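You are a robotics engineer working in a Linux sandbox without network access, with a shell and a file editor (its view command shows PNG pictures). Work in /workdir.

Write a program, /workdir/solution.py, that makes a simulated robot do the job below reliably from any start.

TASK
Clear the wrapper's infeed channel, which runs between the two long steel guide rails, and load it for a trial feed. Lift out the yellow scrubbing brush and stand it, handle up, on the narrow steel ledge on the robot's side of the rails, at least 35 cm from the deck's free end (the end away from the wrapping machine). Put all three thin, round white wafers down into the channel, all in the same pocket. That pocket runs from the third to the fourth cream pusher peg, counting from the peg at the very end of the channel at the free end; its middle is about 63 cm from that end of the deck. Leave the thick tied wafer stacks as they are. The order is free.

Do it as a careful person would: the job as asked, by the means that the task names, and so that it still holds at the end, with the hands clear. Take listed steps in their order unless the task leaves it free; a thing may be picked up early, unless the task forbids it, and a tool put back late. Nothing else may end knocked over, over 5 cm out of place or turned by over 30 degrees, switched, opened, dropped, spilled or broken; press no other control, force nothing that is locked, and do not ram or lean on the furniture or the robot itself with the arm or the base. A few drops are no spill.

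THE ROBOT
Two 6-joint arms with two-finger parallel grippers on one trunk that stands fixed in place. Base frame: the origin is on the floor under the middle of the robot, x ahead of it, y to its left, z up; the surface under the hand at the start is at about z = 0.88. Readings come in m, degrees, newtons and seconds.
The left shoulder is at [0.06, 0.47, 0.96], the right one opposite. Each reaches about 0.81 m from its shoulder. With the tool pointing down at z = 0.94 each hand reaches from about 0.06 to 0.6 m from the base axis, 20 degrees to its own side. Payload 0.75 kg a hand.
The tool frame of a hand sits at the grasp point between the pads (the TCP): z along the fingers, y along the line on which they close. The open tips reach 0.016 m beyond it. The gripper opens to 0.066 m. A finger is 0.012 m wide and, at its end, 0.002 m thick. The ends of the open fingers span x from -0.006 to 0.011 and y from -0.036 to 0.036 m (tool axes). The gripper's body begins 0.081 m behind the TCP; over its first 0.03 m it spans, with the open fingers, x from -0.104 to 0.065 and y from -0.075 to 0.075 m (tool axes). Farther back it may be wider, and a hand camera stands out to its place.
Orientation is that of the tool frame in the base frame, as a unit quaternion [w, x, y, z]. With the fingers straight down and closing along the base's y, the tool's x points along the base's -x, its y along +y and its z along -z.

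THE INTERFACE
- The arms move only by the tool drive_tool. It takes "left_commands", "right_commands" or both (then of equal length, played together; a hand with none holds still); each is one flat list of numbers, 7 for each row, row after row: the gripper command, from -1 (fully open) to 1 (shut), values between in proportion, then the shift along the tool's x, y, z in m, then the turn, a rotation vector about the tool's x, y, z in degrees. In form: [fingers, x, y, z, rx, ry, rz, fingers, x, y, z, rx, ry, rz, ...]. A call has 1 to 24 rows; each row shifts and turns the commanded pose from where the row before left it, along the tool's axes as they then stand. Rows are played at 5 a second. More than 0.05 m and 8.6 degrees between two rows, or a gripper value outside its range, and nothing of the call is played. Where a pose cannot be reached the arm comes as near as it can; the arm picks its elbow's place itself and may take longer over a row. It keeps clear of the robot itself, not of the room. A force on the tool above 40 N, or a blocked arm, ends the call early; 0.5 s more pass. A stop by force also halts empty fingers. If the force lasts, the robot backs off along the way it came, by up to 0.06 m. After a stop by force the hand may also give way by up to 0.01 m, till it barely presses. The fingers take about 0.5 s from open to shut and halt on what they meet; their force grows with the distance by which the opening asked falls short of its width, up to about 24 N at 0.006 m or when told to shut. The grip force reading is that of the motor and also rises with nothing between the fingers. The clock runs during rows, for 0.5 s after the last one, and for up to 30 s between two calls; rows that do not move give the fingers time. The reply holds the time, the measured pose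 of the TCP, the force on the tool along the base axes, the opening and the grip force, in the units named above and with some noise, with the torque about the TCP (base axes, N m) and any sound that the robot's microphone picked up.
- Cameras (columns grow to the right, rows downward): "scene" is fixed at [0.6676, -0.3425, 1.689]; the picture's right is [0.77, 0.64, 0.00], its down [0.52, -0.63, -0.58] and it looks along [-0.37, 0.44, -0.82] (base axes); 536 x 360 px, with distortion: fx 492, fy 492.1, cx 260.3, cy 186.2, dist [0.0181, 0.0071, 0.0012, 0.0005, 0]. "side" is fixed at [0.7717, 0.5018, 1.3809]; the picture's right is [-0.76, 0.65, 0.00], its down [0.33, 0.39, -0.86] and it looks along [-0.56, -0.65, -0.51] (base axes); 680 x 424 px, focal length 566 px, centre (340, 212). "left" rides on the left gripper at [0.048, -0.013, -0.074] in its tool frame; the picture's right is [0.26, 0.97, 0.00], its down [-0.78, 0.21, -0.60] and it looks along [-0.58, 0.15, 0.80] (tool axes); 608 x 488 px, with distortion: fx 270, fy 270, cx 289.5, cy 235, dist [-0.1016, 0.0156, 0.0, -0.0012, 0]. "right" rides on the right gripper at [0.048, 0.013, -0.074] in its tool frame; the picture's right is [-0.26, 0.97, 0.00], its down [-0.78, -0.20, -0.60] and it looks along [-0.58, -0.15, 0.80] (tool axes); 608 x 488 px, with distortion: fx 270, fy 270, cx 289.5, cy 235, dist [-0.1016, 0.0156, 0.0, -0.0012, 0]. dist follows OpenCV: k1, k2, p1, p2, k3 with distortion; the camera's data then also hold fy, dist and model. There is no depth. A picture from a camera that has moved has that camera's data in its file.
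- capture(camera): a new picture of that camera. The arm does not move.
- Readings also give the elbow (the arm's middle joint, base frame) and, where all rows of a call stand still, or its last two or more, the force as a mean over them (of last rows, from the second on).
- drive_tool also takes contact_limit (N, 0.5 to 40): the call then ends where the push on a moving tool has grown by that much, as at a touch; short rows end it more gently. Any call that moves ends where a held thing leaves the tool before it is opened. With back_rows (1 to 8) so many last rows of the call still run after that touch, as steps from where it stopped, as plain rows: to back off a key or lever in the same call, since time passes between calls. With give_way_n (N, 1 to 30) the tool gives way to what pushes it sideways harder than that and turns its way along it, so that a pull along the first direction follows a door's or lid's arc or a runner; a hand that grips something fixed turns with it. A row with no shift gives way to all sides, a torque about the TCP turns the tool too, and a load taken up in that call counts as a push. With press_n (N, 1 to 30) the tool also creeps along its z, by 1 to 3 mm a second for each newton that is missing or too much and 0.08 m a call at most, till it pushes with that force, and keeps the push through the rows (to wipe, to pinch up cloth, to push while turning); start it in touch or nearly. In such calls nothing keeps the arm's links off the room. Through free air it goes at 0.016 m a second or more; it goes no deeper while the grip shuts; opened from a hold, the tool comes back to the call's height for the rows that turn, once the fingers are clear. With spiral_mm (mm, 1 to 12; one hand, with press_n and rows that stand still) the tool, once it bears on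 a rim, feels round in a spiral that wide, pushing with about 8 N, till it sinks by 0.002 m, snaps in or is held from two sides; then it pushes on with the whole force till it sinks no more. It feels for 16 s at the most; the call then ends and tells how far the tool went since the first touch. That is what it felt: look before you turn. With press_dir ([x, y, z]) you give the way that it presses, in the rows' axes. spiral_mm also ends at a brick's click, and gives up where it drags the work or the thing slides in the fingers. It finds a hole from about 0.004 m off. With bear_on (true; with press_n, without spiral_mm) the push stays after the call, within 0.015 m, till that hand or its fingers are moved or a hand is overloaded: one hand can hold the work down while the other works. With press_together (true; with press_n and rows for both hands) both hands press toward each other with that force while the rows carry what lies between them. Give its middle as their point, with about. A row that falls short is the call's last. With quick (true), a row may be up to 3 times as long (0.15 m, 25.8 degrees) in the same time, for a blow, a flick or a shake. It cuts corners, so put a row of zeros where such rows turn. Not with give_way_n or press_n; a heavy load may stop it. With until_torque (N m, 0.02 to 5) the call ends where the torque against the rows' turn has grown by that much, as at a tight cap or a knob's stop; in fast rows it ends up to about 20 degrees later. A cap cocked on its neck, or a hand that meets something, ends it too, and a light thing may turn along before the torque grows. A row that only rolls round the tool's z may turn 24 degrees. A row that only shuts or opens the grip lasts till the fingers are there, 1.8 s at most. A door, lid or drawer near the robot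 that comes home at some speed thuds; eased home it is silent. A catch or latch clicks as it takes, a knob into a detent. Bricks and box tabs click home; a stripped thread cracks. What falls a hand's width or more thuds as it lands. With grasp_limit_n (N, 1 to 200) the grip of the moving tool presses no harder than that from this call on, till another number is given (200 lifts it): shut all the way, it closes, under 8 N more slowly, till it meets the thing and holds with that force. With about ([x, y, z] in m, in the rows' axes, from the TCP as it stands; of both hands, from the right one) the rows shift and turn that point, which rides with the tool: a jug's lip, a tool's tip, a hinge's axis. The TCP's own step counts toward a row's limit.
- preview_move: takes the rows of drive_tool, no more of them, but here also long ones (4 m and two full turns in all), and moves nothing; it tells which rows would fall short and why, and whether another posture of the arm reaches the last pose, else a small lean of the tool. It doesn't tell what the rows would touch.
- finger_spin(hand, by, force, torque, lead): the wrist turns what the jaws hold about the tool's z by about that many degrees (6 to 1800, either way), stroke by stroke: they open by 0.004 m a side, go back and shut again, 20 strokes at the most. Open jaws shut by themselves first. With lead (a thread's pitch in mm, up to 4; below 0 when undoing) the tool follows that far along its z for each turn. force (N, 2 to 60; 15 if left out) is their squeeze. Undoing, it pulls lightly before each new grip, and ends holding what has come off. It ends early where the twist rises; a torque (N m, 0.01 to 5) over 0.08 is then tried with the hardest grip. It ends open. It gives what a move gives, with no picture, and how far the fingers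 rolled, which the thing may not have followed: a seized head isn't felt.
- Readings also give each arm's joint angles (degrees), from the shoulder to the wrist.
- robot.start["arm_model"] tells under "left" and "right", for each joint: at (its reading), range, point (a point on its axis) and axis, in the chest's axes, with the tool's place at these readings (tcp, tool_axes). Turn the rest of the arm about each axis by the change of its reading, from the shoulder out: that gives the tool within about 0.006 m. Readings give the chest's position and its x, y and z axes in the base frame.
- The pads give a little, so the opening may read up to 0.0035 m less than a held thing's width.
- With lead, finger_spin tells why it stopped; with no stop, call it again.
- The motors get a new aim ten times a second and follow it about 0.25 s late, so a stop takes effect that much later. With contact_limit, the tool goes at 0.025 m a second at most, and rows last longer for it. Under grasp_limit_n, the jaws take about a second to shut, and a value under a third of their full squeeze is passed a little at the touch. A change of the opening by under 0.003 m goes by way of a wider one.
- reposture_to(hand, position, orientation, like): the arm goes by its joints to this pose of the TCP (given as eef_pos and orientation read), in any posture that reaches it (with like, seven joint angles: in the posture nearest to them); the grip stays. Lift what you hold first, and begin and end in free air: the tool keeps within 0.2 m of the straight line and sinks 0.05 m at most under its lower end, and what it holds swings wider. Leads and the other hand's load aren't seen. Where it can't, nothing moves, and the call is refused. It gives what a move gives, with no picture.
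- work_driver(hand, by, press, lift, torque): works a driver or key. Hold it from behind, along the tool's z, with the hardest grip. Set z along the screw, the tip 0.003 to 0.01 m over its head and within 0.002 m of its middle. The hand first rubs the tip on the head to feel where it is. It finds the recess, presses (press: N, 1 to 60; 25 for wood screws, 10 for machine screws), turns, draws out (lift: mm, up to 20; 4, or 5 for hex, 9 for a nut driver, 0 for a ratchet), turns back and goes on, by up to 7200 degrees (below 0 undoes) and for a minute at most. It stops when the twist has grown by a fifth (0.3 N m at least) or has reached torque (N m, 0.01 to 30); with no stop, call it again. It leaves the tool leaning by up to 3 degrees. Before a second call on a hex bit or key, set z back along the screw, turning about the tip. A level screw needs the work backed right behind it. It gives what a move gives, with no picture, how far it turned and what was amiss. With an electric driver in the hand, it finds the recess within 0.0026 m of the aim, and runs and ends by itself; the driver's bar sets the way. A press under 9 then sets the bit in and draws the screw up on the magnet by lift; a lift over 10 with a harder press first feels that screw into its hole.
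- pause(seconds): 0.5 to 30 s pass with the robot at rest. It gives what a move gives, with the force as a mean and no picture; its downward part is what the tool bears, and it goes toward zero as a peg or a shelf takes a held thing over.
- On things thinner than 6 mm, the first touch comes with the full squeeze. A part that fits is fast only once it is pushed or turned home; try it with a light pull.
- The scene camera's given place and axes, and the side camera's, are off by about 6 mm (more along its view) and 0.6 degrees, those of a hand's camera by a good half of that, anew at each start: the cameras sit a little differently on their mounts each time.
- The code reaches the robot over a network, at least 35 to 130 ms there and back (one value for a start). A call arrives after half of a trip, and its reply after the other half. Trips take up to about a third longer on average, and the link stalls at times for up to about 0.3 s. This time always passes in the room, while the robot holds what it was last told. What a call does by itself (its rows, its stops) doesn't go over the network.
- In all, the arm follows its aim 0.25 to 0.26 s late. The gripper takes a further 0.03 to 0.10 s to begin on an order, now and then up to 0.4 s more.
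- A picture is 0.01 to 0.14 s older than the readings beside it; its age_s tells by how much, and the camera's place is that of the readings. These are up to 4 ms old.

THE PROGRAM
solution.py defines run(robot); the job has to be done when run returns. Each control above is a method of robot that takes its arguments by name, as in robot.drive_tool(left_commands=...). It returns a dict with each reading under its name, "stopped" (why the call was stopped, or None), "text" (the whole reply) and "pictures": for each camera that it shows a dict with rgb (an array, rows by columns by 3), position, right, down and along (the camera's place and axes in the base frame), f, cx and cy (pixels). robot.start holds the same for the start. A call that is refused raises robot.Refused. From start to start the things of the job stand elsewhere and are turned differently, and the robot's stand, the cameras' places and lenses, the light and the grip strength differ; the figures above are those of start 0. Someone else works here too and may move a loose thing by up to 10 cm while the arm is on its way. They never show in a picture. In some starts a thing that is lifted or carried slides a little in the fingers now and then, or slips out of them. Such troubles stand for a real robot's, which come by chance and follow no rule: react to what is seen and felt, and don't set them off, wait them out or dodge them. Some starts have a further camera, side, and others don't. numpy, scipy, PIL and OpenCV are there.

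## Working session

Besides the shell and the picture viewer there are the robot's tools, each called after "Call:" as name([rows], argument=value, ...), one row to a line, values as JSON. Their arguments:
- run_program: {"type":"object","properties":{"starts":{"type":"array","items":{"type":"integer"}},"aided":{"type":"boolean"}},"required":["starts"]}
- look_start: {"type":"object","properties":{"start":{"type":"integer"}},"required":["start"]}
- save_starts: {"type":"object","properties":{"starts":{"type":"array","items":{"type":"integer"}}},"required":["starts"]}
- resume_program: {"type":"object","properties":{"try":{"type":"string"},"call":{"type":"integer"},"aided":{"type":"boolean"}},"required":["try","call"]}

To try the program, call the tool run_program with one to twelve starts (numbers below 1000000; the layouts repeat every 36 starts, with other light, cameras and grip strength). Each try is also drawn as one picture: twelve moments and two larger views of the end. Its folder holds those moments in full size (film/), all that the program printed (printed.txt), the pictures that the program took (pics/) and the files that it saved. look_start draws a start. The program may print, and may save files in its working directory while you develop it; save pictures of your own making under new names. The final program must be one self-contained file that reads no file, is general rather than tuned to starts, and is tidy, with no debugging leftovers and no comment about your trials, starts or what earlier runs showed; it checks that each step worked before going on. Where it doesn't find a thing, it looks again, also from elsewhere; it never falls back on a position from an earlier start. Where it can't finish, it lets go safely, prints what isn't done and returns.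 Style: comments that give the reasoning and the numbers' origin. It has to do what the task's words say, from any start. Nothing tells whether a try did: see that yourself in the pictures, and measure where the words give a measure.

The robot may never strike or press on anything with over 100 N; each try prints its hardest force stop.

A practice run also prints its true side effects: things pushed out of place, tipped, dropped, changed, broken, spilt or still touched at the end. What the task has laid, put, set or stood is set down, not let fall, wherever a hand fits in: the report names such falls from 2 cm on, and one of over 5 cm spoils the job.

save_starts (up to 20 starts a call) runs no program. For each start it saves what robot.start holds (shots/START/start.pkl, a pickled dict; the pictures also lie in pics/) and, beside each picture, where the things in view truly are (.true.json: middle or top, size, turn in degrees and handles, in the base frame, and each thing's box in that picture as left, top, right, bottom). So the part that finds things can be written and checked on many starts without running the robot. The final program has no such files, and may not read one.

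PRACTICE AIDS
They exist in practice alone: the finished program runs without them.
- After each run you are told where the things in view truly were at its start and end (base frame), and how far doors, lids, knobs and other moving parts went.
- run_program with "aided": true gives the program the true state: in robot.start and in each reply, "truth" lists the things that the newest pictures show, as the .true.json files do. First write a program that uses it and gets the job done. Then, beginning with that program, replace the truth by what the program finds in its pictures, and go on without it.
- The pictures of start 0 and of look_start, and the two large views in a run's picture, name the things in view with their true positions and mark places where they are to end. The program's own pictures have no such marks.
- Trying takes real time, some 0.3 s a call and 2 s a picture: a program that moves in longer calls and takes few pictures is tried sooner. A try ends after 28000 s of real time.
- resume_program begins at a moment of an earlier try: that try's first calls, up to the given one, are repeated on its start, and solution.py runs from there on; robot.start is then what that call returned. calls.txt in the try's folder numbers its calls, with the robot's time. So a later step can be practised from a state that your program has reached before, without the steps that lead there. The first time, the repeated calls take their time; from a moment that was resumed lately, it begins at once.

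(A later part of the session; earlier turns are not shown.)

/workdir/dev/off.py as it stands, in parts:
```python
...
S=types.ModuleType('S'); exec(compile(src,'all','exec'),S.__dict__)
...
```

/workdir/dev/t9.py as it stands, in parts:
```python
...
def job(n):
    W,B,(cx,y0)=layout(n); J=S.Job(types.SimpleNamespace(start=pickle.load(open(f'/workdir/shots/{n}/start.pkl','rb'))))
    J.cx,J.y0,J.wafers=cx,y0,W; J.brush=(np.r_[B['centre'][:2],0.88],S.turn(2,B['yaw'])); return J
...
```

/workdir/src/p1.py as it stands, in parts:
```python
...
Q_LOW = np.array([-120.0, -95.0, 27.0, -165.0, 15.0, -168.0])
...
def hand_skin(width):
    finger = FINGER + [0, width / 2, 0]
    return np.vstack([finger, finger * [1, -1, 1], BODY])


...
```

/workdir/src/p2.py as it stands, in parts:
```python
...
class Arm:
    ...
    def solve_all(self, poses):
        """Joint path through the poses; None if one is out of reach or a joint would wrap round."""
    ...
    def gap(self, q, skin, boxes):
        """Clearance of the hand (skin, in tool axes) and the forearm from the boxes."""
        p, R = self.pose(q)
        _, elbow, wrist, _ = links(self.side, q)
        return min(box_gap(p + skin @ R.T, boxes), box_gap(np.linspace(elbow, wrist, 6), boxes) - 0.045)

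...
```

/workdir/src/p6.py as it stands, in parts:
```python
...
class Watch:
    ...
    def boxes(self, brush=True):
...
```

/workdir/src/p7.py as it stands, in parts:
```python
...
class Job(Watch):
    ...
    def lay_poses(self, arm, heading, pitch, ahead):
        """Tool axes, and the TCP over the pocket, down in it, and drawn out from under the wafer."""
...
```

```bash
cd /workdir; sed -n 62,175p src/p7.py
```

```text
        return sorted(self.y0 + np.arange(BRUSH_MIN_Y, 0.46, 0.02), key=cost)

    def brush_route(self, y):
        """Poses of the brush from where it is to its place: over the rail, then low along the ledge."""
        p, R = self.brush
        heading = np.degrees(np.arctan2(R[1, 0], R[0, 0]))
        upright = turn(2, np.copysign(90, heading))
        high = max(RAIL_TOP + 0.017, p[2] + 0.02)
        x = self.cx + BRUSH_X
        if p[0] - self.cx < RAIL_FOOT and R[2, 2] > 0.95:
            high = p[2] + 0.022
        lift = [(point, R) for point in subdivide([p, at_height(p, high)], 0.012)[1:]]
        swing = rotvec(upright @ R.T)
        across = np.linspace(0, 1, int(max(abs(x - p[0]) / 0.018, np.linalg.norm(swing) / 5)) + 2)[1:]
        lift += [(np.array([p[0] + (x - p[0]) * t, p[1], high]), matrix(swing * t) @ R) for t in across]
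        low = DECK + 0.022
        rest = subdivide([[x, p[1], high], [x, p[1] + (y - p[1]) * 0.15, low], [x, y, low], [x, y, DECK + 0.008]], 0.018)
        return lift + [(point, upright) for point in rest[1:]]

    def plan_brush(self, arm, y):
        """A grip on the handle with which this arm can take the brush to y: (grip pose, hover joints, path)."""
        p, R = self.brush
        route, boxes = self.brush_route(y), self.boxes(brush=False)
        handle = p + R[:, 2] * BRUSH_HANDLE
        along = R[:, 0] * np.sign(R[1, 0])
        across = unit(np.cross(along, UP))
        # The jaws close across the handle; the tool may lean along it and a little across it.
        leans = itertools.product((0, 15, -15, 30, -30, 42, -42, 52, -52), (0, 12, 24, 34), (1, -1))
        for a, b, flip in sorted(leans, key=lambda lean: abs(lean[0]) + 1.5 * lean[1]):
            z = unit(along * np.tan(np.radians(a)) + across * np.tan(np.radians(b)) - UP)
            tool = frame(z, flip * np.cross(z, along))
            hover = handle - z * 0.03 + UP * 0.05
            inside_p, inside_R = R.T @ (handle - p), R.T @ tool
            poses = [(hover, tool), (handle, tool)] + [(bp + bR @ inside_p, bR @ inside_R) for bp, bR in route]
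            path = self.plan(arm, poses, hand_skin(0.05), boxes, 0.008)
            # Keep a little reach in hand, for the brush is measured once more from the hover.
            if path is not None and min(q[2] for q in path) > Q_LOW[2] + 4 and min(q[4] for q in path) > 25:
                return (handle, tool), path[0], path[2:]
        return None

    def move_brush(self):
        """Lift the brush out by its handle and stand it on the ledge."""
        self.find_brush()
        if self.brush_stands():
            return
        arms = self.arms if self.brush[0][1] > 0 else self.arms[::-1]
        choice = next(((arm, y) for y in self.brush_spots() for arm in arms if self.plan_brush(arm, y)), None)
        if choice is None:
            raise Setback("the brush is out of reach")
        arm, y = choice
        for wafer in self.in_brush_way(y):
            self.slide_to(wafer, [(self.cx + OUTER_LANE, wafer[1] + dy) for dy in (0, 0.04, -0.04, 0.09, -0.09)])

        # It may have been moved meanwhile, so it is measured again from just above.
        self.go(arm, self.plan_brush(arm, y)[1], grip=-1)
        view = self.snap(arm)
        self.note_wafers(view)
        if self.brush[1][2, 2] > 0.95 and abs(self.brush[0][2] - DECK) < 0.015:
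            p, R, quality = fit_brush([view])
            if quality < 0.6 or np.linalg.norm(p - self.brush[0]) > 0.015:
                raise Setback("the brush is not where it was")
        plan = self.plan_brush(arm, y)
        (handle, tool), _, path = plan
        arm.line(handle - tool[:, 2] * 0.025, tool, step=0.015, grip=grip_for(0.054))
        arm.settle()
        arm.line(handle, step=0.008)
        arm.settle(0.002)
        arm.set_grip(1, touching=True)
        if not 0.017 < arm.width < 0.03:
            raise Setback("the jaws did not close on the brush's handle")

        self.brush = None
        try:
            arm.follow(path)
            arm.settle(0.002)
            # 4 mm past the nominal touch, so that it stands on its bristles before it is let go.
            arm.line(arm.pose(arm.target)[0] - UP * 0.012, step=0.003, touching=True)
            arm.set_grip(grip_for(0.054), touching=True, rows=3)
        finally:
            self.brush = at_height(arm.pose()[0], DECK), turn(2, 90)
        p, R = arm.pose()
        arm.line(p - R[:, 2] * 0.025 + UP * 0.06, step=0.012)
        self.find_brush()
        if not self.brush_stands():
            raise Setback("the brush does not stand on the ledge")

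    # ---- sliding wafers ----

    def route_is_free(self, route):
        """Whether a wafer can slide along the route without coming any closer than it is to what is near."""
        points = subdivide(route, 0.01)
        gaps = [np.linalg.norm(points - other, axis=1) - 2 * WAFER_R
                for other in self.wafers if np.linalg.norm(other - route[0]) > 0.04]
        for low, high in self.boxes():
            if high[2] > DECK + 0.005:
                outside = np.maximum(np.maximum(low[:2] - points, points - high[:2]), 0)
                gaps.append(np.linalg.norm(outside, axis=1) - WAFER_R)
        return all(gap.min() >= min(0.006, gap[0] - 0.001) for gap in gaps)

    def plan_slide(self, arm, route):
        """Tool axes for sliding a wafer along the route with the shut fingertips, and the joints to look from."""
        skin, boxes, options = hand_skin(0.0), self.boxes(), []
        for pitch, heading, roll in itertools.product((82, 70, 60, 52), range(-90, 91, 22), (0, 40, -40, 80, -80)):
            R = frame(aim(heading, pitch), aim(heading + 90, 0)) @ turn(2, roll)
            q = arm.solve(self.slide_hover(route[0], R), R)
            if q is not None and q[2] > Q_LOW[2] + 4 and q[4] > 30:
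                options.append((np.abs(q - arm.q).max() + 1.5 * (90 - pitch) + 0.3 * abs(q[3]), len(options), R))
        for _, _, R in sorted(options):
            # The fingertips are checked as if 12 mm higher, since they are meant to touch.
            poses = [(self.slide_hover(route[0], R), R)]
            poses += [(self.slide_pose(point, R, 0.012), R) for point in subdivide(route, 0.03)]
            poses += [(self.slide_hover(route[-1], R), R)]
            path = self.plan(arm, poses, skin, boxes, 0.011)
            if path is not None and min(q[2] for q in path) > Q_LOW[2] + 4:
```

```bash
cd /workdir; cat src/p3.py src/p4.py src/p5.py
```

```text
# --------------------------------------------------------------------------
# Pictures
# --------------------------------------------------------------------------

# Where the left hand's own fingers stand in its picture, open and shut, in
# pixels; the right hand's picture is the mirror image.
OPEN_FINGERS = [[(0, 168), (212, 140), (222, 175), (100, 450), (60, 488), (0, 488)],
                [(360, 200), (385, 185), (530, 285), (608, 290), (608, 488), (395, 488)]]
SHUT_FINGERS = [[(295, 170), (385, 232), (500, 238), (550, 288), (608, 400), (608, 488), (0, 488),
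                 (0, 420), (55, 355), (70, 268), (122, 203), (235, 205)]]
# Outline of an open finger's end as its camera sees it, in tool axes.
FINGER_OUTLINE = np.array([[0.0126, 0.0475, -0.0076], [0.009, 0.033, 0.0164],
                           [-0.0012, 0.0329, 0.0164], [-0.0158, 0.0369, -0.0246]])
# The middle of the part of the picture that the fingers leave free, in tool axes (left hand).
FREE_AXIS = np.array([-0.2, 0.06, 0.98])


def picture_axes(picture):
    return np.column_stack([picture["right"], picture["down"], picture["along"]])


def sample(image, uv):
    """Values of a one-channel image at pixels uv; NaN outside it."""
    return map_coordinates(image, [uv[..., 1], uv[..., 0]], order=1, cval=np.nan)


class View:
    """One picture. That of a hand camera takes its pose from the arm's latest calibration."""

    def __init__(self, picture, arm=None):
        self.arm = arm
        rgb = np.asarray(picture["rgb"], np.uint8)
        self.K = np.array([[picture["f"], 0, picture["cx"]],
                           [0, picture.get("fy", picture["f"]), picture["cy"]], [0, 0, 1]], float)
        self.dist = np.asarray(picture.get("dist", np.zeros(5)), float)
        self.eye, self.axes = np.asarray(picture["position"], float), picture_axes(picture)
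        self.rgb = rgb
        hidden = np.zeros(rgb.shape[:2], np.uint8)
        if arm is not None:
            R = self.axes @ arm.eye_axes.T
            self.q = inverse(arm.side, self.eye - R @ arm.eye, R)
            for outline in OPEN_FINGERS if arm.width > OPENING / 2 else SHUT_FINGERS:
                cv2.fillPoly(hidden, [np.array(outline, np.int32)], 1)
            if arm.side < 0:
                hidden = hidden[:, np.clip(579 - np.arange(hidden.shape[1]), 0, None)]
            # A mount that is some millimetres off moves the fingers by this many pixels.
            hidden = cv2.dilate(np.ascontiguousarray(hidden), np.ones((29, 29), np.uint8))
            self.refresh()
        # The weakest colour channel tells white from both steel and yellow. Cameras differ
        # in brightness, so it is scaled to the brightest that this camera has shown.
        white = rgb.min(axis=2)
        level = max(np.percentile(white, 99.7), 50.0)
        if arm is not None:
            level = arm.white_level = max(level, 0.9 * arm.white_level)
        self.white = np.where(hidden, np.nan, white / level).astype(np.float32)
        # Yellow has red and green alike and little blue: +1 on the brush, -1 off it. The
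        # brush's dimmer mirror images in the rails come out near 0.
        red, green, blue = np.moveaxis(rgb / level, 2, 0)
        yellow = np.clip((green - blue - np.maximum(red - 1.35 * green, 0) - 0.2) / 0.08, -1, 1)
        yellow[red < 0.9 * green] = -1
        self.yellow = np.where(hidden, 0, yellow).astype(np.float32)

    def refresh(self):
        self.eye, self.axes = camera_pose(self.arm, self.q, self.arm.cal)

    def pixels(self, directions):
        """Pixels of directions in the camera's axes; far outside for those beside or behind it."""
        depth = np.maximum(directions[..., 2], 1e-6)
        x, y = directions[..., 0] / depth, directions[..., 1] / depth
        k1, k2, p1, p2, k3 = self.dist
        r2 = np.minimum(x * x + y * y, 4.0)
        radial = 1 + r2 * (k1 + r2 * (k2 + r2 * k3))
        u = x * radial + 2 * p1 * x * y + p2 * (r2 + 2 * x * x)
        v = y * radial + 2 * p2 * x * y + p1 * (r2 + 2 * y * y)
        uv = np.stack([u, v], -1) * np.diag(self.K)[:2] + self.K[:2, 2]
        return np.where(r2[..., None] < 4.0, uv, -10.0)

    def directions(self, points):
        return (points - self.eye) @ self.axes

    def look_up(self, image, points):
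        """Values of one of this view's images at points of the room; NaN where not in view."""
        return sample(image, self.pixels(self.directions(points)))

    def on_plane(self, directions, z):
        """Where directions in the camera's axes meet the level plane at height z."""
        rays = directions @ self.axes.T
        return self.eye + rays * ((z - self.eye[2]) / rays[..., 2])[..., None]

    def steepness(self, points):
        """Sine of the angle at which the camera looks down on the points."""
        d = self.eye - points
        return d[..., 2] / np.linalg.norm(d, axis=-1)


def camera_pose(arm, q, cal):
    p, R = arm.pose(q, cal)
    return p + R @ (arm.eye + cal[CAM_SHIFT]), R @ arm.eye_axes @ matrix(cal[CAM_TURN])


def grid(x_range, y_range, step, z):
    x, y = np.meshgrid(np.arange(*x_range, step), np.arange(*y_range, step), indexing="ij")
    return np.stack([x, y, np.full(x.shape, z)], -1)


def viewpoints(arm, target, distance, tilts):
    """Arm postures that show the target past the fingers: (joints, camera's place, tool axes)."""
    free = frame(FREE_AXIS * [1, arm.side, 1], [0, 1.0, 0])
    for tilt, heading, roll in itertools.product(tilts, range(0, 360, 30), range(0, 360, 30)):
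        sight = aim(heading, 90 - tilt)
        R = frame(sight, aim(roll, 0)) @ free.T
        eye = target - sight * distance
        q = arm.solve(eye - R @ arm.eye, R)
        if q is not None and abs(q[3]) < 110 and q[4] > 30:
            yield q, eye, R


def fit_mount(view):
    """Shift of a hand camera on its mount, from where its open fingers show in the picture."""
    arm = view.arm
    points, along = [], []
    for mirror in ([1, 1, 1], [1, -1, 1]):
        for a, b, count in zip(FINGER_OUTLINE, FINGER_OUTLINE[1:], (8, 3, 10)):
            for t in np.linspace(0.15, 0.85, count):
                points.append((a + (b - a) * t) * mirror)
                along.append((b - a) * mirror * mirror[1])
    points = np.array(points)

    def shown(p):
        return view.pixels((p - arm.eye) @ arm.eye_axes)

    tangent = shown(points + 0.01 * np.array(along)) - shown(points)
    outward = tangent[:, ::-1] * [-1, 1] / np.linalg.norm(tangent, axis=1, keepdims=True)
    # The fingers are nearly black, so their edge is best seen in the log of the brightness.
    image = cv2.GaussianBlur(np.log(view.rgb.max(axis=2) + 10.0), (0, 0), 0.8)
    shifts = np.array(list(itertools.product(np.arange(-0.012, 0.0121, 0.001), repeat=3)))
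    uv = shown(points - shifts[:, None])
    contrast = sample(image, uv + 2.5 * outward) - sample(image, uv - 2.5 * outward)
    shift = shifts[np.nan_to_num(np.clip(contrast, -0.3, 0.6)).mean(axis=1).argmax()]
    reach = np.arange(-4, 4.1, 0.5)
    for _ in range(2):
        uv = shown(points - shift)
        profile = sample(image, uv[:, None] + outward[:, None] * reach[:, None])
        rise = np.nan_to_num(profile[:, 2:] - profile[:, :-2])
        edge, sharp = uv + outward * reach[1:-1][rise.argmax(axis=1), None], rise.max(axis=1) > 0.15
        shift = least_squares(
            lambda t: np.r_[((shown(points - t) - edge) * outward).sum(axis=1) * sharp, t / 0.003],
            shift, loss="soft_l1", x_scale=1e-3).x
    return shift


# --------------------------------------------------------------------------
# Finding wafers and lines
# --------------------------------------------------------------------------

RIM = DECK + 0.003      # height of a lying wafer's outline as seen from above
WHITE = 0.72            # a wafer is at least this bright, on the scale of View.white


def fit_disc(view, centre, z=RIM, share=0.55):
    """Centre of the wafer near centre, from its outline; None if none shows there.

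    Lamps mirrored in the steel are as white as a wafer, but their edge is soft
    and not round, so a sharp round rim is asked for over this share of the way round.
    """
    spokes = ring(48)
    radii = np.arange(0.022, 0.0521, 0.0005)
    spot = at_height(centre, z)
    pixel = np.linalg.norm(view.eye - spot) / view.K[0, 0]
    for _ in range(2):
        profile = view.look_up(view.white, at_height(centre + spokes[:, None] * radii[:, None], z))
        # How much darker it gets within about two pixels, along each spoke.
        sigma = max(0.7 * pixel, 0.0006) / 0.0005
        drop = np.nan_to_num(-gaussian_filter1d(profile, sigma, axis=1, order=1) * sigma * 2.5)
        drop[~(np.roll(profile, int(2.5 * sigma), axis=1) > WHITE)] = 0
        sharp = drop.max(axis=1) > 0.06
        if sharp.mean() < share:
            return None
        rim = (centre + spokes * radii[drop.argmax(axis=1), None])[sharp]
        fit = least_squares(lambda c: (np.linalg.norm(rim - c[:2], axis=1) - c[2]) * 1000,
                            np.r_[centre, WAFER_R], loss="cauchy", x_scale=1e-3)
        centre, radius = fit.x[:2], fit.x[2]
    on_rim = np.sum(np.abs(fit.fun) < 1.2 + 500 * pixel) / len(spokes)
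    face = view.look_up(view.white, at_height(centre + np.vstack([ring(16) * r for r in (0.01, 0.02, 0.028)]), z))
    face = face[np.isfinite(face)]
    # Tied stacks are white too, but striped, so the face has to be even.
    if on_rim < share or abs(radius - WAFER_R) > 0.0045 or np.mean(face > WHITE) < 0.9:
        return None
    return centre


def find_discs(view, x_range):
    """Centres of all wafers that lie flat at deck height within x_range."""
    step = 0.002
    points = grid(x_range, view.eye[1] + np.array([-0.5, 0.5]), step, RIM)
    plane = view.look_up(view.white, points)
    plane[view.steepness(points) < 0.5] = np.nan
    pad = 22
    plane = np.pad(plane, pad, constant_values=np.nan)
    rows, columns = points.shape[:2]
    score = np.zeros((rows, columns), np.float32)
    for spoke in ring(20):
        # Bright just inside a wafer's rim and darker just outside it.
        inner, outer = (plane[i:i + rows, j:j + columns]
                        for i, j in np.round(pad + np.outer([0.031, 0.043], spoke) / step).astype(int))
        score += np.nan_to_num(np.clip((inner - outer) / 0.1, -1, 1)) * (inner > WHITE) / 20
    score = cv2.GaussianBlur(score, (0, 0), 1.5)
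    centres = []
    while score.max() > 0.4:
        peak = points[np.unravel_index(score.argmax(), score.shape)][:2]
        score[np.linalg.norm(points[..., :2] - peak, axis=-1) < 0.04] = 0
        centre = fit_disc(view, peak)
        if centre is not None and all(np.linalg.norm(centre - other) > 0.02 for other in centres):
            centres.append(centre)
    return centres


def rises(view, xs, ys):
    """How sharply the deck plane gets brighter toward +x: a row over xs for each stretch about ys.

    The deck's edge and the rail's foot both show as such a rise: from the floor to
    the steel, and from the dark mirror image of the rail to the rail itself.
    """
    x, y, dy = np.meshgrid(xs, ys, np.linspace(-0.015, 0.015, 13), indexing="ij")
    points = np.stack([x, y + dy, np.full(x.shape, DECK)], -1)
    profile = np.log(view.look_up(view.white, points).mean(axis=2).T + 0.1)
    middle = points[len(xs) // 2, :, 6]
    profile[view.steepness(middle) < 0.55] = np.nan
    pixel = np.median(np.linalg.norm(middle - view.eye, axis=1)) / view.K[0, 0]
    sigma = max(0.6 * pixel, 0.0005) / (xs[1] - xs[0])
    return np.nan_to_num(gaussian_filter1d(profile, sigma, axis=1, order=1) * sigma * 2.5)


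def shows_line(view, cx, X):
    """From the robot's side the deck's front hides its edge; from beyond, the rail hides its foot."""
    return view.eye[0] > cx + EDGE - 0.03 if X == EDGE else view.eye[0] < cx + RAIL_FOOT - 0.03


def find_line(view, cx, X, gate, ys=None):
    """Points on the line at X, one for each stretch of it that shows within gate of its expected place."""
    ys = view.eye[1] + np.arange(-0.3, 0.31, 0.04) if ys is None else np.asarray(ys)
    xs = cx + X + np.arange(-gate - 0.005, gate + 0.005, 0.00025)
    rise = rises(view, xs, ys)
    best = rise.argmax(axis=1)
    good = (rise.max(axis=1) > 0.1) & (np.abs(xs[best] - cx - X) < gate) & shows_line(view, cx, X)
    return at_height(np.column_stack([xs[best], ys])[good], DECK)


def find_centre_line(views, rough):
    """cx, as the place where most stretches show both lines at their known distance."""
    step = 0.001
    xs = rough + np.arange(-0.40, 0.0, step)
    candidates = rough + np.arange(-0.1, 0.1, step)
    score = np.zeros(len(candidates))
    for view in views:
        rise = rises(view, xs, view.eye[1] + np.arange(-0.3, 0.31, 0.04))
        votes = maximum_filter1d(np.clip(rise, 0, 0.25), 7, axis=1).sum(axis=0)
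        for X in (EDGE, RAIL_FOOT):
            score += np.interp(candidates + X, xs, votes)
    return candidates[gaussian_filter1d(score, 2).argmax()]


def find_pocket(views, cx):
    """y of the pocket's middle, and whether both the pegs and the deck's free end bear it out.

    The pegs give the place to within whole pitches; the free end gives the count.
    """
    ys = np.arange(-1.15, 0.9, 0.001)
    pegs, ends, lines = np.zeros(len(ys)), np.zeros(len(ys)), []
    for view in views:
        # A peg's top is a bright spot on the centre line, darker 9 mm to either side.
        x, y = np.meshgrid(cx + np.linspace(-0.002, 0.002, 5), ys, indexing="ij")
        points = np.stack([x, y, np.full(x.shape, RAIL_TOP - 0.007)], -1)
        line = gaussian_filter1d(view.look_up(view.white, points).mean(axis=0), 1.5)
        spot = np.nan_to_num(line - np.maximum(np.roll(line, 9), np.roll(line, -9)))
        pegs += np.clip(spot / 0.2, 0, 1) * (view.steepness(points[0]) > 0.55)
        # The free end is a straight step from the floor up to brighter steel, across the ledge.
        x, y = np.meshgrid(cx + np.linspace(-0.26, -0.16, 15), ys, indexing="ij")
        points = np.stack([x, y, np.full(x.shape, DECK)], -1)
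        strip = np.log(view.look_up(view.white, points) + 0.1)
        step = np.nan_to_num(np.roll(strip, -4, axis=1) - np.roll(strip, 4, axis=1))
        ends += np.clip(np.median(step, axis=0) / 0.12, 0, 1) * (view.steepness(points[7]) > 0.55)
        lines += [p[1] for X in (EDGE, RAIL_FOOT) for p in find_line(view, cx, X, 0.003)]
    pegs, ends = (gaussian_filter1d(maximum_filter1d(np.minimum(votes, 2), 7), 2) for votes in (pegs, ends))
    candidates = np.arange(-0.45, 0.5, 0.001)
    comb = sum(np.interp(candidates + Y, ys, pegs) for Y in PEGS)
    end = np.interp(candidates + FREE_END, ys, ends)
    # Mirror images make steps too, but the deck's long lines run on past those.
    beyond = np.searchsorted(np.sort(lines), candidates + FREE_END - 0.03)
    best = np.argmax(comb + 2 * end - 0.3 * beyond)
    return candidates[best], comb[best] > 1.5 and end[best] > 0.5


# --------------------------------------------------------------------------
# Finding the brush
# --------------------------------------------------------------------------

def bar(a, b, radius):
    """Corners of a round-ended bar from a to b."""
    ball = np.array([unit(v) for v in itertools.product((-1, 0, 1), repeat=3) if any(v)]) * radius
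    return np.vstack([ball + a, ball + b])


# The brush's yellow parts, each convex: x runs toward its pointed end, z up from the bristle tips.
BRUSH_OUTLINE = [(-0.081, 0.0175), (-0.073, 0.0235), (0.04, 0.031), (0.063, 0.022), (0.081, 0.003)]
BRUSH_PARTS = [np.array([[x, side * y, z] for x, y in BRUSH_OUTLINE for side in (1, -1) for z in (0.031, 0.036)]),
               bar([-0.054, 0, BRUSH_HANDLE], [0.034, 0, BRUSH_HANDLE], 0.012),
               bar([-0.062, 0, 0.045], [-0.062, 0, 0.065], 0.012),
               bar([0.045, 0, 0.045], [0.045, 0, 0.065], 0.012)]
BRUSH_BACK = box_skin([-0.082, -0.032, 0.0], [0.082, 0.032, 0.037], 0.017)      # bristles and back
BRUSH_ARCH = box_skin([-0.075, -0.012, 0.037], [0.058, 0.012, BRUSH_TOP], 0.03)


def brush_overlap(view, p, R):
    """Yellow pixels less other pixels within the brush's outline, were it at this pose; and their count."""
    outlines = [view.pixels(view.directions(p + part @ R.T)) for part in BRUSH_PARTS]
    corners = np.vstack(outlines)
    low = np.clip(corners.min(axis=0), 0, view.yellow.shape[::-1]).astype(int)
    high = np.clip(corners.max(axis=0) + 2, 0, view.yellow.shape[::-1]).astype(int)
    if np.any(high <= low) or np.any(corners == -10.0):
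        return 0.0, 0
    mask = np.zeros((high - low)[::-1], np.uint8)
    for outline in outlines:
        cv2.fillConvexPoly(mask, cv2.convexHull(((outline - low) * 16).astype(np.int32)), 1, shift=4)
    inside = view.yellow[low[1]:high[1], low[0]:high[0]][mask > 0]
    return float(inside.sum()), int(np.count_nonzero(inside))


def yellow_patch(view):
    """Points, at the brush's height, of the largest yellow patch about the machine."""
    step = 0.004
    points = grid((0.15, 0.95), (-0.9, 0.9), step, DECK + BRUSH_MIDDLE + 0.008)
    mask = (view.look_up(view.yellow, points) > 0.3) & (view.steepness(points) > 0.35)
    mask = cv2.morphologyEx(mask.astype(np.uint8), cv2.MORPH_CLOSE, np.ones((3, 3), np.uint8))
    count, labels, stats, _ = cv2.connectedComponentsWithStats(mask)
    # The brush covers about 0.01 square metres; allow for a part hidden and for a slanted view.
    sizes = [area if 0.003 < area * step ** 2 < 0.04 else 0 for area in stats[1:, cv2.CC_STAT_AREA]]
    return points[labels == 1 + np.argmax(sizes)] if count > 1 and max(sizes) else None


def climb(score, x, steps, halvings=3):
    """Pattern search for the highest score."""
    best, steps = score(x), np.array(steps, float)
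    for _ in range(halvings + 1):
        better = True
        while better:
            better = False
            for move in np.vstack([np.diag(steps), -np.diag(steps)]):
                if move.any() and (value := score(x + move)) > best:
                    x, best, better = x + move, value, True
        steps /= 2
    return x, best


def brush_pose(x):
    """Pose from (x, y, z of its middle, heading, roll about its length, pitch)."""
    R = turn(2, x[3]) @ turn(1, x[5]) @ turn(0, x[4])
    return x[:3] - R[:, 2] * BRUSH_MIDDLE, R


def fit_brush(views, any_pose=False):
    """Pose of the brush that best explains the yellow in the views, and how well (0 to 1).

    It is taken to stand at deck height unless any_pose is set, which needs views from two sides.
    """
    patches = [patch for patch in map(yellow_patch, views) if patch is not None]
    if not patches:
        return None, None, 0.0
    patch = max(patches, key=len)[:, :2]
    middle = patch.mean(axis=0)
    length = np.linalg.svd(patch - middle, full_matrices=False)[2][0]
    heading = np.degrees(np.arctan2(length[1], length[0]))

    def score(x):
        return sum(brush_overlap(view, *brush_pose(x))[0] for view in views)

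    steps = [0.008, 0.008, 0.008 * any_pose, 8, 16 * any_pose, 8 * any_pose]
    x, best = max((climb(score, np.r_[middle, DECK + BRUSH_MIDDLE, heading + flip, roll, 0], steps)
                   for flip in (0, 180) for roll in ((0, 80, -80, 180) if any_pose else (0,))), key=lambda r: r[1])
    p, R = brush_pose(x)
    return p, R, best / max(1, sum(brush_overlap(view, p, R)[1] for view in views))


# --------------------------------------------------------------------------
# Calibration
# --------------------------------------------------------------------------

def group(sightings, gate):
    """Sort sightings (view, direction) into wafers: lists of sightings that lie within gate."""
    groups, middles = [], []
    for view, direction in sorted(sightings, key=lambda s: (s[0].axes @ s[1])[2]):   # steepest first
        spot = view.on_plane(direction, RIM)
        distances = [np.inf if any(v is view for v, _ in members) else np.linalg.norm(middle - spot)
                     for members, middle in zip(groups, middles)]
        if distances and min(distances) < gate:
            k = int(np.argmin(distances))
            groups[k].append((view, direction))
            middles[k] = middles[k] + (spot - middles[k]) / len(groups[k])
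        else:
            groups.append([(view, direction)])
            middles.append(spot)
    return groups, middles


def adjust(arms, views, groups, marks, cx):
    """Fit both arms' calibrations, and cx, so that all the views agree.

    groups are the sightings of each wafer; marks are points (view, direction, X, z)
    on the machine's long lines. Returns cx and the typical miss that is left, in m.
    """
    groups = [members for members in groups if len(members) > 1]
    seen = [(v, d, RIM) for members in groups for v, d in members] + [(v, d, z) for v, d, _, z in marks]
    wafer = np.array([k for k, members in enumerate(groups) for _ in members], int)
    line_x = np.array([mark[2] for mark in marks])
    which = np.array([views.index(v) for v, _, _ in seen], int)
    directions, heights = np.array([s[1] for s in seen]), np.array([s[2] for s in seen])
    spots = np.array([v.on_plane(d, z) for v, d, z in seen])
    # A quarter of a pixel, more where the view is slanted, and a little for the joints' play.
    noise = np.array([0.0003 + np.linalg.norm(v.eye - p) / v.K[0, 0] * 0.25 / v.steepness(p)
                      for (v, _, _), p in zip(seen, spots)])
    # Points along one line share much of their error, so each counts for less.
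    noise[len(wafer):] *= 1.5
    joints = np.array([v.q for v in views])
    owned = [np.array([v.arm is arm for v in views]) for arm in arms]
    size = len(SPREAD)

    def misses(x):
        eyes, axes = np.zeros((len(views), 3)), np.zeros((len(views), 3, 3))
        for k, arm in enumerate(arms):
            cal = arm.cal_prior + x[k * size:(k + 1) * size] * SPREAD
            eyes[owned[k]], axes[owned[k]] = camera_pose(arm, joints[owned[k]], cal)
        rays = np.einsum("nij,nj->ni", axes[which], directions)
        p = eyes[which] + rays * ((heights - eyes[which, 2]) / rays[:, 2])[:, None]
        places = x[2 * size + 1:].reshape(-1, 2) / 1000
        return np.r_[(p[:len(wafer), :2] - places[wafer]).T.ravel(),
                     p[len(wafer):, 0] - line_x - x[2 * size] / 1000]

    weights = 1 / np.r_[noise[:len(wafer)], noise]
    start = np.concatenate([(arm.cal - arm.cal_prior) / SPREAD for arm in arms] + [[cx * 1000]]
                           + [spots[:len(wafer)][wafer == k, :2].mean(axis=0) * 1000 for k in range(len(groups))])
    # The last term only keeps cx where it was as long as no line has been found.
    fit = least_squares(lambda x: np.r_[misses(x) * weights, x[:2 * size], (x[2 * size] - cx * 1000) / 100],
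                        start, loss="soft_l1", max_nfev=25)
    for k, arm in enumerate(arms):
        arm.cal = arm.cal_prior + fit.x[k * size:(k + 1) * size] * SPREAD
    for view in views:
        view.refresh()
    return fit.x[2 * size] / 1000, float(np.median(np.abs(misses(fit.x))))
```

```bash
cd /workdir; cat dev/t9.py dev/off.py dev/s1.py dev/fake.py dev/show.sh; cat dev/offs.json
```

```text
import sys; sys.path.insert(0,'/workdir/dev')
from off import *
def layout(n):
    T={}
    for f in glob.glob(f'/workdir/shots/{n}/pics/*.true.json'):
        for t in json.load(open(f))['things']:
            if 'centre' in t: T[(t['name'],tuple(t['centre']))]=t
    return [np.array(k[1][:2]) for k in T if k[0]=='single sago wafer'],[T[k] for k in T if k[0]=='scrubbing brush'][0],OFFS[str(n)]
def job(n):
    W,B,(cx,y0)=layout(n); J=S.Job(types.SimpleNamespace(start=pickle.load(open(f'/workdir/shots/{n}/start.pkl','rb'))))
    J.cx,J.y0,J.wafers=cx,y0,W; J.brush=(np.r_[B['centre'][:2],0.88],S.turn(2,B['yaw'])); return J
if __name__=='__main__':
  for n in (map(int,sys.argv[1:]) if sys.argv[1:] else range(36)):
    t=time.time(); J=job(n); print(n,'%.2f %.2f'%(J.cx,J.y0),end=' ')
    arms=J.arms if J.brush[0][1]>0 else J.arms[::-1]
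    ch=next(((a,y) for y in J.brush_spots() for a in arms if J.plan_brush(a,y)),None)
    if ch is None: print('NO BRUSH'); continue
    a,y=ch; print(a.name[0],'Y %.2f'%(y-J.y0),'block',len(J.in_brush_way(y)),J.plan_brush(a,y)[0][1][:,2].round(2),end=' ')
    J.brush=(np.array([J.cx+S.BRUSH_X,y,0.88]),S.turn(2,90))
    try: J.choose_loader()
    except S.Setback: print('NO LOADER'); continue
    print(J.loader.name[0],J.lay_pose,end=' '); t1=time.time()
    ys=np.arange(-0.24,0.25,0.03); print(''.join({None:'.',0:'0',-12:'a',12:'b',-24:'c'}[J.plan_pinch(np.array([J.cx+S.EDGE+S.INSET,y]),S.INSET)] for y in ys),'%.1f %.1fs'%(t1-t,time.time()-t1))
import sys,pickle,json,glob,time,numpy as np,cv2,types
np.set_printoptions(precision=4,suppress=True,linewidth=200)
src=''.join(open(f).read() for f in sorted(glob.glob('/workdir/src/p*.py')))
S=types.ModuleType('S'); exec(compile(src,'all','exec'),S.__dict__)
OFFS=json.load(open('/workdir/dev/offs.json'))
def loadlog(n,run='010'):
    st,LOG=pickle.load(open(f'/workdir/runs/{run}_start{n}/log.pkl','rb'))
    robot=types.SimpleNamespace(start=st); arms={a:S.Arm(robot,a) for a in('left','right')}
    V=[]
    for l in LOG:
        if l['arm']: arms[l['arm']].width=l['width']
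        V.append(S.View(l['pic'],arms.get(l['arm'])))
    T={}
    for l in LOG:
        for t in l['truth'] or []:
            if 'centre' in t: T[(t['name'],tuple(t['centre']))]=t
    W=np.array([k[1][:2] for k in T if k[0]=='single sago wafer']); B=[T[k] for k in T if k[0]=='scrubbing brush'][0]
    return robot,arms,V,W,B,OFFS[str(n%36)]
def rect(v,xr,yr,step,z):
    uv=v.pixels(v.directions(S.grid(xr,yr,step,z))).astype(np.float32); return cv2.remap(v.rgb,uv[...,0],uv[...,1],cv2.INTER_LINEAR)
def save(p,rgb): cv2.imwrite(p,np.ascontiguousarray(rgb[:,:,::-1]))
def tile(ims,nc):
    ims=list(ims)
    while len(ims)%nc: ims.append(ims[0]*0)
    return np.vstack([np.hstack(ims[i:i+nc]) for i in range(0,len(ims),nc)])
def calibrated(n):
    robot,arms,V,W,B,(cx,y0)=loadlog(n); cals,c,y=pickle.load(open('/workdir/dev/cals.pkl','rb'))[n]
    for a,cal in zip(arms.values(),cals): a.cal=cal
    for v in V[1:]: v.refresh()
    d=np.array([c-cx,y-y0]); return list(arms.values()),V[1:],W+d,np.r_[B['centre'][:2]+d,B['yaw']],c,y

import pickle
def run(robot):
    arms=[Arm(robot,'left'),Arm(robot,'right')]; LOG=[]
    T=robot.start['truth']
    def snap(arm,tag,cam=None):
        r=robot.capture(camera=cam or arm.name); LOG.append(dict(tag=tag,arm=arm.name if cam is None else None,width=arm.width,pic=r['pictures'][cam or arm.name],truth=r.get('truth'))); return r
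    def look(arm,target,distance,offset,roll,tag):
        skin=hand_skin(OPENING); want=np.array(target)+[offset[0],offset[1]*arm.side,0]
        def cost(v):
            q,eye,R=v
            return np.linalg.norm((eye-want)[:2])/0.05+np.linalg.norm(R[:,1]-aim(90+roll*arm.side,0))/0.4+np.abs(q-arm.q).max()/400
        for q,eye,R in sorted(viewpoints(arm,np.array(target),distance,(6,18,30,42)),key=cost):
            if arm.gap(q,skin,UNKNOWN_ROOM)>0.04:
                arm.travel(q,UNKNOWN_ROOM); print(tag,arm.name,np.round(q),np.round(eye,2),np.round(arm.q-q,1)); return snap(arm,tag)
        print('none',tag)
    try:
        for a in arms: a.travel(PARK,UNKNOWN_ROOM)
        r=snap(arms[0],'scene','scene')
        cx=[t for t in list(T)+list(r['truth']) if t['name']=='rear ledge'][0]['top'][0]+0.195
        for a in arms:
            s=a.side
            W=[((-0.18,0.42),0.32,(-0.03,0.0),0),((0,0.25),0.3,(-0.05,0.03),0),((-0.01,-0.02),0.32,(-0.12,0.12),0),((-0.19,0.15),0.3,(-0.02,0.02),0),((-0.19,-0.08),0.32,(-0.08,0.12),-20),
               ((-0.19,0.0),0.25,(0.03,0.12),-90),((-0.19,0.1),0.25,(-0.12,-0.02),180),((-0.19,0.05),0.28,(0.05,0.1),160)]
            if s<0: W=[((-0.08,0.7),0.32,(-0.06,-0.05),0),((0,0.48),0.3,(-0.05,0.0),0)]+W
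            for k,(t,d,o,roll) in enumerate(W): look(a,[cx+t[0],s*t[1],DECK],d,o,roll,str(k))
            a.travel(PARK,UNKNOWN_ROOM)
    finally:
        pickle.dump((robot.start,LOG),open('log.pkl','wb')); print('end'+' '*1500+'.')
# kinematic stand-in for the robot, for catching plain errors before a real try
import sys,pickle,numpy as np,os
sys.path.insert(0,'/workdir')
import solution as S
class Fake:
    class Refused(Exception): pass
    def __init__(s,n):
        s.start=pickle.load(open(f'/workdir/shots/{n}/start.pkl','rb')); import json
        o=json.load(open('/workdir/dev/offs.json'))[str(n)]
        s.start['truth']=[dict(name='rear ledge',top=[o[0]-0.195,0,0])]; s.r=dict(s.start); s.rows=0
        s.q={a:np.delete(s.start[a+'_joint angles'],2) for a in('left','right')}
    def drive_tool(s,**k):
        for a,side in(('left',1),('right',-1)):
            if a+'_commands' not in k: continue
            p,R=S.forward(side,s.q[a])
            for row in np.reshape(k[a+'_commands'],(-1,7)):
                assert np.linalg.norm(row[1:4])<=0.05 and np.linalg.norm(row[4:])<=8.6 and abs(row[0])<=1
                p=p+R@row[1:4]; R=R@S.matrix(row[4:]); s.rows+=1
            s.q[a]=S.inverse(side,p,R); s.r[a+'_joint angles']=np.insert(s.q[a],2,0); s.r[a+'_grip_width']=0.033*(1-row[0])
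        s.r['stopped']=None; return dict(s.r)
    def capture(s,camera): return dict(pictures=s.start['pictures'],truth=[])
if __name__=='__main__':
    os.chdir('/tmp')
    for n in sys.argv[1:]:
        f=Fake(n); S.run(f); print('rows',f.rows)
#!/bin/bash
d=$(ls -d /workdir/runs/* | tail -1); cut -c1-${C:-220} $d/printed.txt | sed 's/  */ /g'
{"0": [0.55, 0.0275], "1": [0.6000000000000001, 0.0775], "2": [0.55, -0.0225], "3": [0.65, 0.2275], "4": [0.6000000000000001, 0.0775], "5": [0.65, -0.1725], "6": [0.55, -0.0725], "7": [0.65, 0.2275], "8": [0.55, -0.0725], "9": [0.65, 0.2275], "10": [0.65, 0.2275], "11": [0.55, -0.0725], "12": [0.6000000000000001, -0.1225], "13": [0.6000000000000001, -0.2225], "14": [0.55, 0.0275], "15": [0.55, 0.1275], "16": [0.55, -0.0725], "17": [0.55, 0.2275], "18": [0.6000000000000001, -0.1225], "19": [0.55, 0.0275], "20": [0.6000000000000001, -0.0725], "21": [0.6000000000000001, -0.2225], "22": [0.55, 0.0275], "23": [0.6000000000000001, 0.1775], "24": [0.55, -0.0725], "25": [0.55, -0.1725], "26": [0.55, 0.1275], "27": [0.55, 0.0275], "28": [0.55, 0.1275], "29": [0.55, -0.1725], "30": [0.55, 0.0275], "31": [0.55, -0.0725], "32": [0.65, 0.1275], "33": [0.55, 0.2275], "34": [0.7, 0.2775], "35": [0.55, 0.0275]}
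```

```bash
cd /workdir; cat > dev/t10.py <<'E'
import sys; sys.path.insert(0,'/workdir/dev')
from t9 import *
import itertools
S.Q_LOW[2]=14
for n in map(int,sys.argv[1:]):
    J=job(n); print(n,J.cx,J.y0); boxes=J.boxes(brush=False)
    for arm in J.arms:
      for heading in (-90,-80,-70,-60,-50,-40,-30,-20):
        s='%s %4d '%(arm.name[0],heading)
        for pitch in (35,42,48,54,60,70):
            R,over,down,out=J.lay_poses(arm,heading,pitch,0.04)
            path=arm.solve_all([(p,R) for p in (over,down,out,out+S.UP*0.06)])
            if path is None: s+=' |       --       '; continue
            s+=' | q2 %3d q4 %3d g %3d'%(min(q[2] for q in path),min(q[4] for q in path),1000*min(arm.gap(q,S.hand_skin(0.066),boxes) for q in path))
        if 'q2' in s: print(s)
E
python3 dev/t10.py 1 2 5 20 32 3 34
```

```text
1 0.6000000000000001 0.0775
l  -80  |       --        | q2  40 q4  58 g  -1 | q2  25 q4  64 g   1 |       --        |       --        |       --       
l  -70  |       --        | q2  55 q4  46 g -13 | q2  45 q4  52 g  -8 | q2  28 q4  61 g   1 |       --        |       --       
l  -60  | q2  71 q4  28 g -22 | q2  63 q4  35 g -21 | q2  54 q4  43 g -10 | q2  41 q4  53 g  -3 |       --        |       --       
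l  -50  | q2  75 q4  16 g -22 | q2  67 q4  26 g -22 | q2  59 q4  36 g -12 | q2  47 q4  47 g  -7 | q2  21 q4  60 g  -1 |       --       
l  -40  |       --        | q2  69 q4  21 g -22 | q2  60 q4  33 g -14 | q2  49 q4  45 g  -7 | q2  26 q4  58 g  -3 |       --       
l  -30  |       --        | q2  68 q4  24 g -22 | q2  59 q4  35 g -16 | q2  48 q4  46 g -11 | q2  25 q4  59 g  -4 |       --       
l  -20  | q2  72 q4  23 g -21 | q2  64 q4  32 g -22 | q2  56 q4  41 g -16 | q2  43 q4  51 g -11 |       --        |       --       
2 0.55 -0.0225
l  -90  | q2  23 q4  60 g   0 |       --        |       --        |       --        |       --        |       --       
l  -80  | q2  46 q4  45 g -17 | q2  33 q4  52 g  -1 |       --        |       --        |       --        |       --       
l  -70  | q2  57 q4  32 g -22 | q2  46 q4  40 g -13 | q2  32 q4  50 g  -8 |       --        |       --        |       --       
l  -60  | q2  63 q4  21 g -22 | q2  53 q4  31 g -21 | q2  41 q4  43 g -10 |       --        |       --        |       --       
l  -50  |       --        | q2  56 q4  27 g -22 | q2  44 q4  39 g -12 | q2  21 q4  53 g  -7 |       --        |       --       
l  -40  | q2  65 q4  16 g -22 | q2  55 q4  28 g -22 | q2  43 q4  40 g -14 | q2  18 q4  54 g  -7 |       --        |       --       
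l  -30  | q2  60 q4  24 g -21 | q2  50 q4  35 g -22 | q2  37 q4  46 g -16 |       --        |       --        |       --       
l  -20  | q2  52 q4  35 g -21 | q2  41 q4  45 g -22 | q2  23 q4  55 g -16 |       --        |       --        |       --       
r  -90  |       --        | q2  32 q4  64 g   1 |       --        |       --        |       --        |       --       
r  -80  |       --        | q2  51 q4  50 g  -1 | q2  40 q4  57 g   1 | q2  14 q4  65 g   7 |       --        |       --       
r  -70  | q2  69 q4  32 g -22 | q2  61 q4  39 g -13 | q2  52 q4  46 g  -8 | q2  38 q4  56 g   1 |       --        |       --       
r  -60  | q2  74 q4  21 g -22 | q2  66 q4  29 g -21 | q2  58 q4  38 g -10 | q2  46 q4  49 g  -3 | q2  22 q4  62 g   1 |       --       
r  -50  |       --        | q2  69 q4  22 g -22 | q2  60 q4  33 g -12 | q2  49 q4  45 g  -7 | q2  29 q4  59 g  -1 |       --       
r  -40  |       --        | q2  69 q4  22 g -22 | q2  60 q4  33 g -14 | q2  49 q4  45 g  -7 | q2  29 q4  58 g  -3 |       --       
r  -30  | q2  74 q4  19 g -21 | q2  66 q4  28 g -22 | q2  58 q4  38 g -16 | q2  46 q4  49 g -11 | q2  25 q4  61 g  -4 |       --       
r  -20  | q2  69 q4  29 g -21 | q2  61 q4  38 g -22 | q2  52 q4  46 g -16 | q2  38 q4  55 g -11 |       --        |       --       
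5 0.65 -0.1725
r  -80  |       --        | q2  27 q4  69 g  -1 |       --        |       --        |       --        |       --       
r  -70  |       --        | q2  50 q4  55 g -13 | q2  39 q4  60 g  -8 | q2  17 q4  68 g   1 |       --        |       --       
r  -60  |       --        | q2  62 q4  43 g -21 | q2  52 q4  49 g -10 | q2  38 q4  58 g  -3 |       --        |       --       
r  -50  | q2  76 q4  26 g -22 | q2  68 q4  32 g -22 | q2  60 q4  40 g -12 | q2  47 q4  50 g  -7 | q2  25 q4  61 g  -1 |       --       
r  -40  |       --        | q2  72 q4  23 g -22 | q2  64 q4  34 g -14 | q2  52 q4  45 g  -7 | q2  33 q4  57 g  -3 |       --       
r  -30  |       --        | q2  74 q4  19 g -22 | q2  66 q4  31 g -16 | q2  54 q4  43 g -11 | q2  36 q4  55 g  -4 |       --       
r  -20  |       --        | q2  72 q4  23 g -22 | q2  64 q4  33 g -16 | q2  53 q4  45 g -11 | q2  35 q4  57 g  -6 |       --       
20 0.6000000000000001 -0.0725
r  -80  |       --        | q2  39 q4  58 g  -1 | q2  21 q4  65 g   1 |       --        |       --        |       --       
r  -70  |       --        | q2  54 q4  46 g -13 | q2  43 q4  53 g  -8 | q2  24 q4  62 g   1 |       --        |       --       
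r  -60  | q2  70 q4  28 g -22 | q2  62 q4  35 g -21 | q2  53 q4  43 g -10 | q2  39 q4  53 g  -3 |       --        |       --       
r  -50  | q2  74 q4  16 g -22 | q2  66 q4  26 g -22 | q2  57 q4  36 g -12 | q2  45 q4  48 g  -7 |       --        |       --       
r  -40  |       --        | q2  68 q4  22 g -22 | q2  59 q4  33 g -14 | q2  47 q4  46 g  -7 | q2  22 q4  59 g  -3 |       --       
r  -30  |       --        | q2  67 q4  25 g -22 | q2  58 q4  35 g -16 | q2  46 q4  47 g -11 | q2  19 q4  60 g  -4 |       --       
r  -20  | q2  71 q4  23 g -21 | q2  63 q4  33 g -22 | q2  54 q4  41 g -16 | q2  41 q4  52 g -11 |       --        |       --       
32 0.65 0.1275
l  -70  |       --        | q2  41 q4  54 g -13 | q2  23 q4  62 g  -8 |       --        |       --        |       --       
l  -60  | q2  62 q4  36 g -22 | q2  54 q4  42 g -21 | q2  43 q4  50 g -10 | q2  18 q4  60 g  -3 |       --        |       --       
l  -50  | q2  69 q4  24 g -22 | q2  61 q4  32 g -22 | q2  51 q4  41 g -12 | q2  34 q4  53 g  -7 |       --        |       --       
l  -40  |       --        | q2  64 q4  25 g -22 | q2  55 q4  36 g -14 | q2  40 q4  48 g  -7 |       --        |       --       
l  -30  |       --        | q2  65 q4  23 g -22 | q2  55 q4  35 g -16 | q2  41 q4  48 g -11 |       --        |       --       
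l  -20  | q2  71 q4  19 g -21 | q2  62 q4  28 g -22 | q2  53 q4  39 g -16 | q2  39 q4  50 g -11 |       --        |       --       
3 0.65 0.2275
l  -80  |       --        |       --        | q2  25 q4  74 g   1 |       --        |       --        |       --       
l  -70  |       --        |       --        | q2  48 q4  61 g  -8 | q2  36 q4  67 g   1 |       --        |       --       
l  -60  |       --        | q2  67 q4  45 g -21 | q2  59 q4  50 g -10 | q2  49 q4  57 g  -3 | q2  33 q4  65 g   1 |       --       
l  -50  |       --        | q2  74 q4  34 g -22 | q2  66 q4  41 g -12 | q2  56 q4  49 g  -7 | q2  43 q4  58 g  -1 |       --       
l  -40  |       --        | q2  80 q4  24 g -22 | q2  71 q4  33 g -14 | q2  61 q4  42 g  -7 | q2  48 q4  53 g  -3 |       --       
l  -30  |       --        | q2  82 q4  17 g -22 | q2  74 q4  28 g -16 | q2  63 q4  39 g -11 | q2  50 q4  51 g  -4 |       --       
l  -20  |       --        | q2  82 q4  18 g -22 | q2  74 q4  28 g -16 | q2  64 q4  39 g -11 | q2  51 q4  51 g  -6 |       --       
34 0.7 0.2775
l  -70  |       --        | q2  23 q4  69 g -13 |       --        |       --        |       --        |       --       
l  -60  |       --        | q2  46 q4  55 g -21 | q2  34 q4  60 g -10 |       --        |       --        |       --       
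l  -50  |       --        | q2  58 q4  43 g -22 | q2  48 q4  49 g -12 | q2  33 q4  58 g  -7 |       --        |       --       
l  -40  | q2  75 q4  26 g -22 | q2  66 q4  32 g -22 | q2  56 q4  40 g -14 | q2  43 q4  50 g  -7 | q2  15 q4  61 g  -3 |       --       
l  -30  |       --        | q2  71 q4  23 g -22 | q2  61 q4  34 g -16 | q2  49 q4  45 g -11 | q2  28 q4  57 g  -4 |       --       
l  -20  |       --        | q2  73 q4  20 g -22 | q2  63 q4  31 g -16 | q2  51 q4  43 g -11 | q2  31 q4  56 g  -6 |       --       
```

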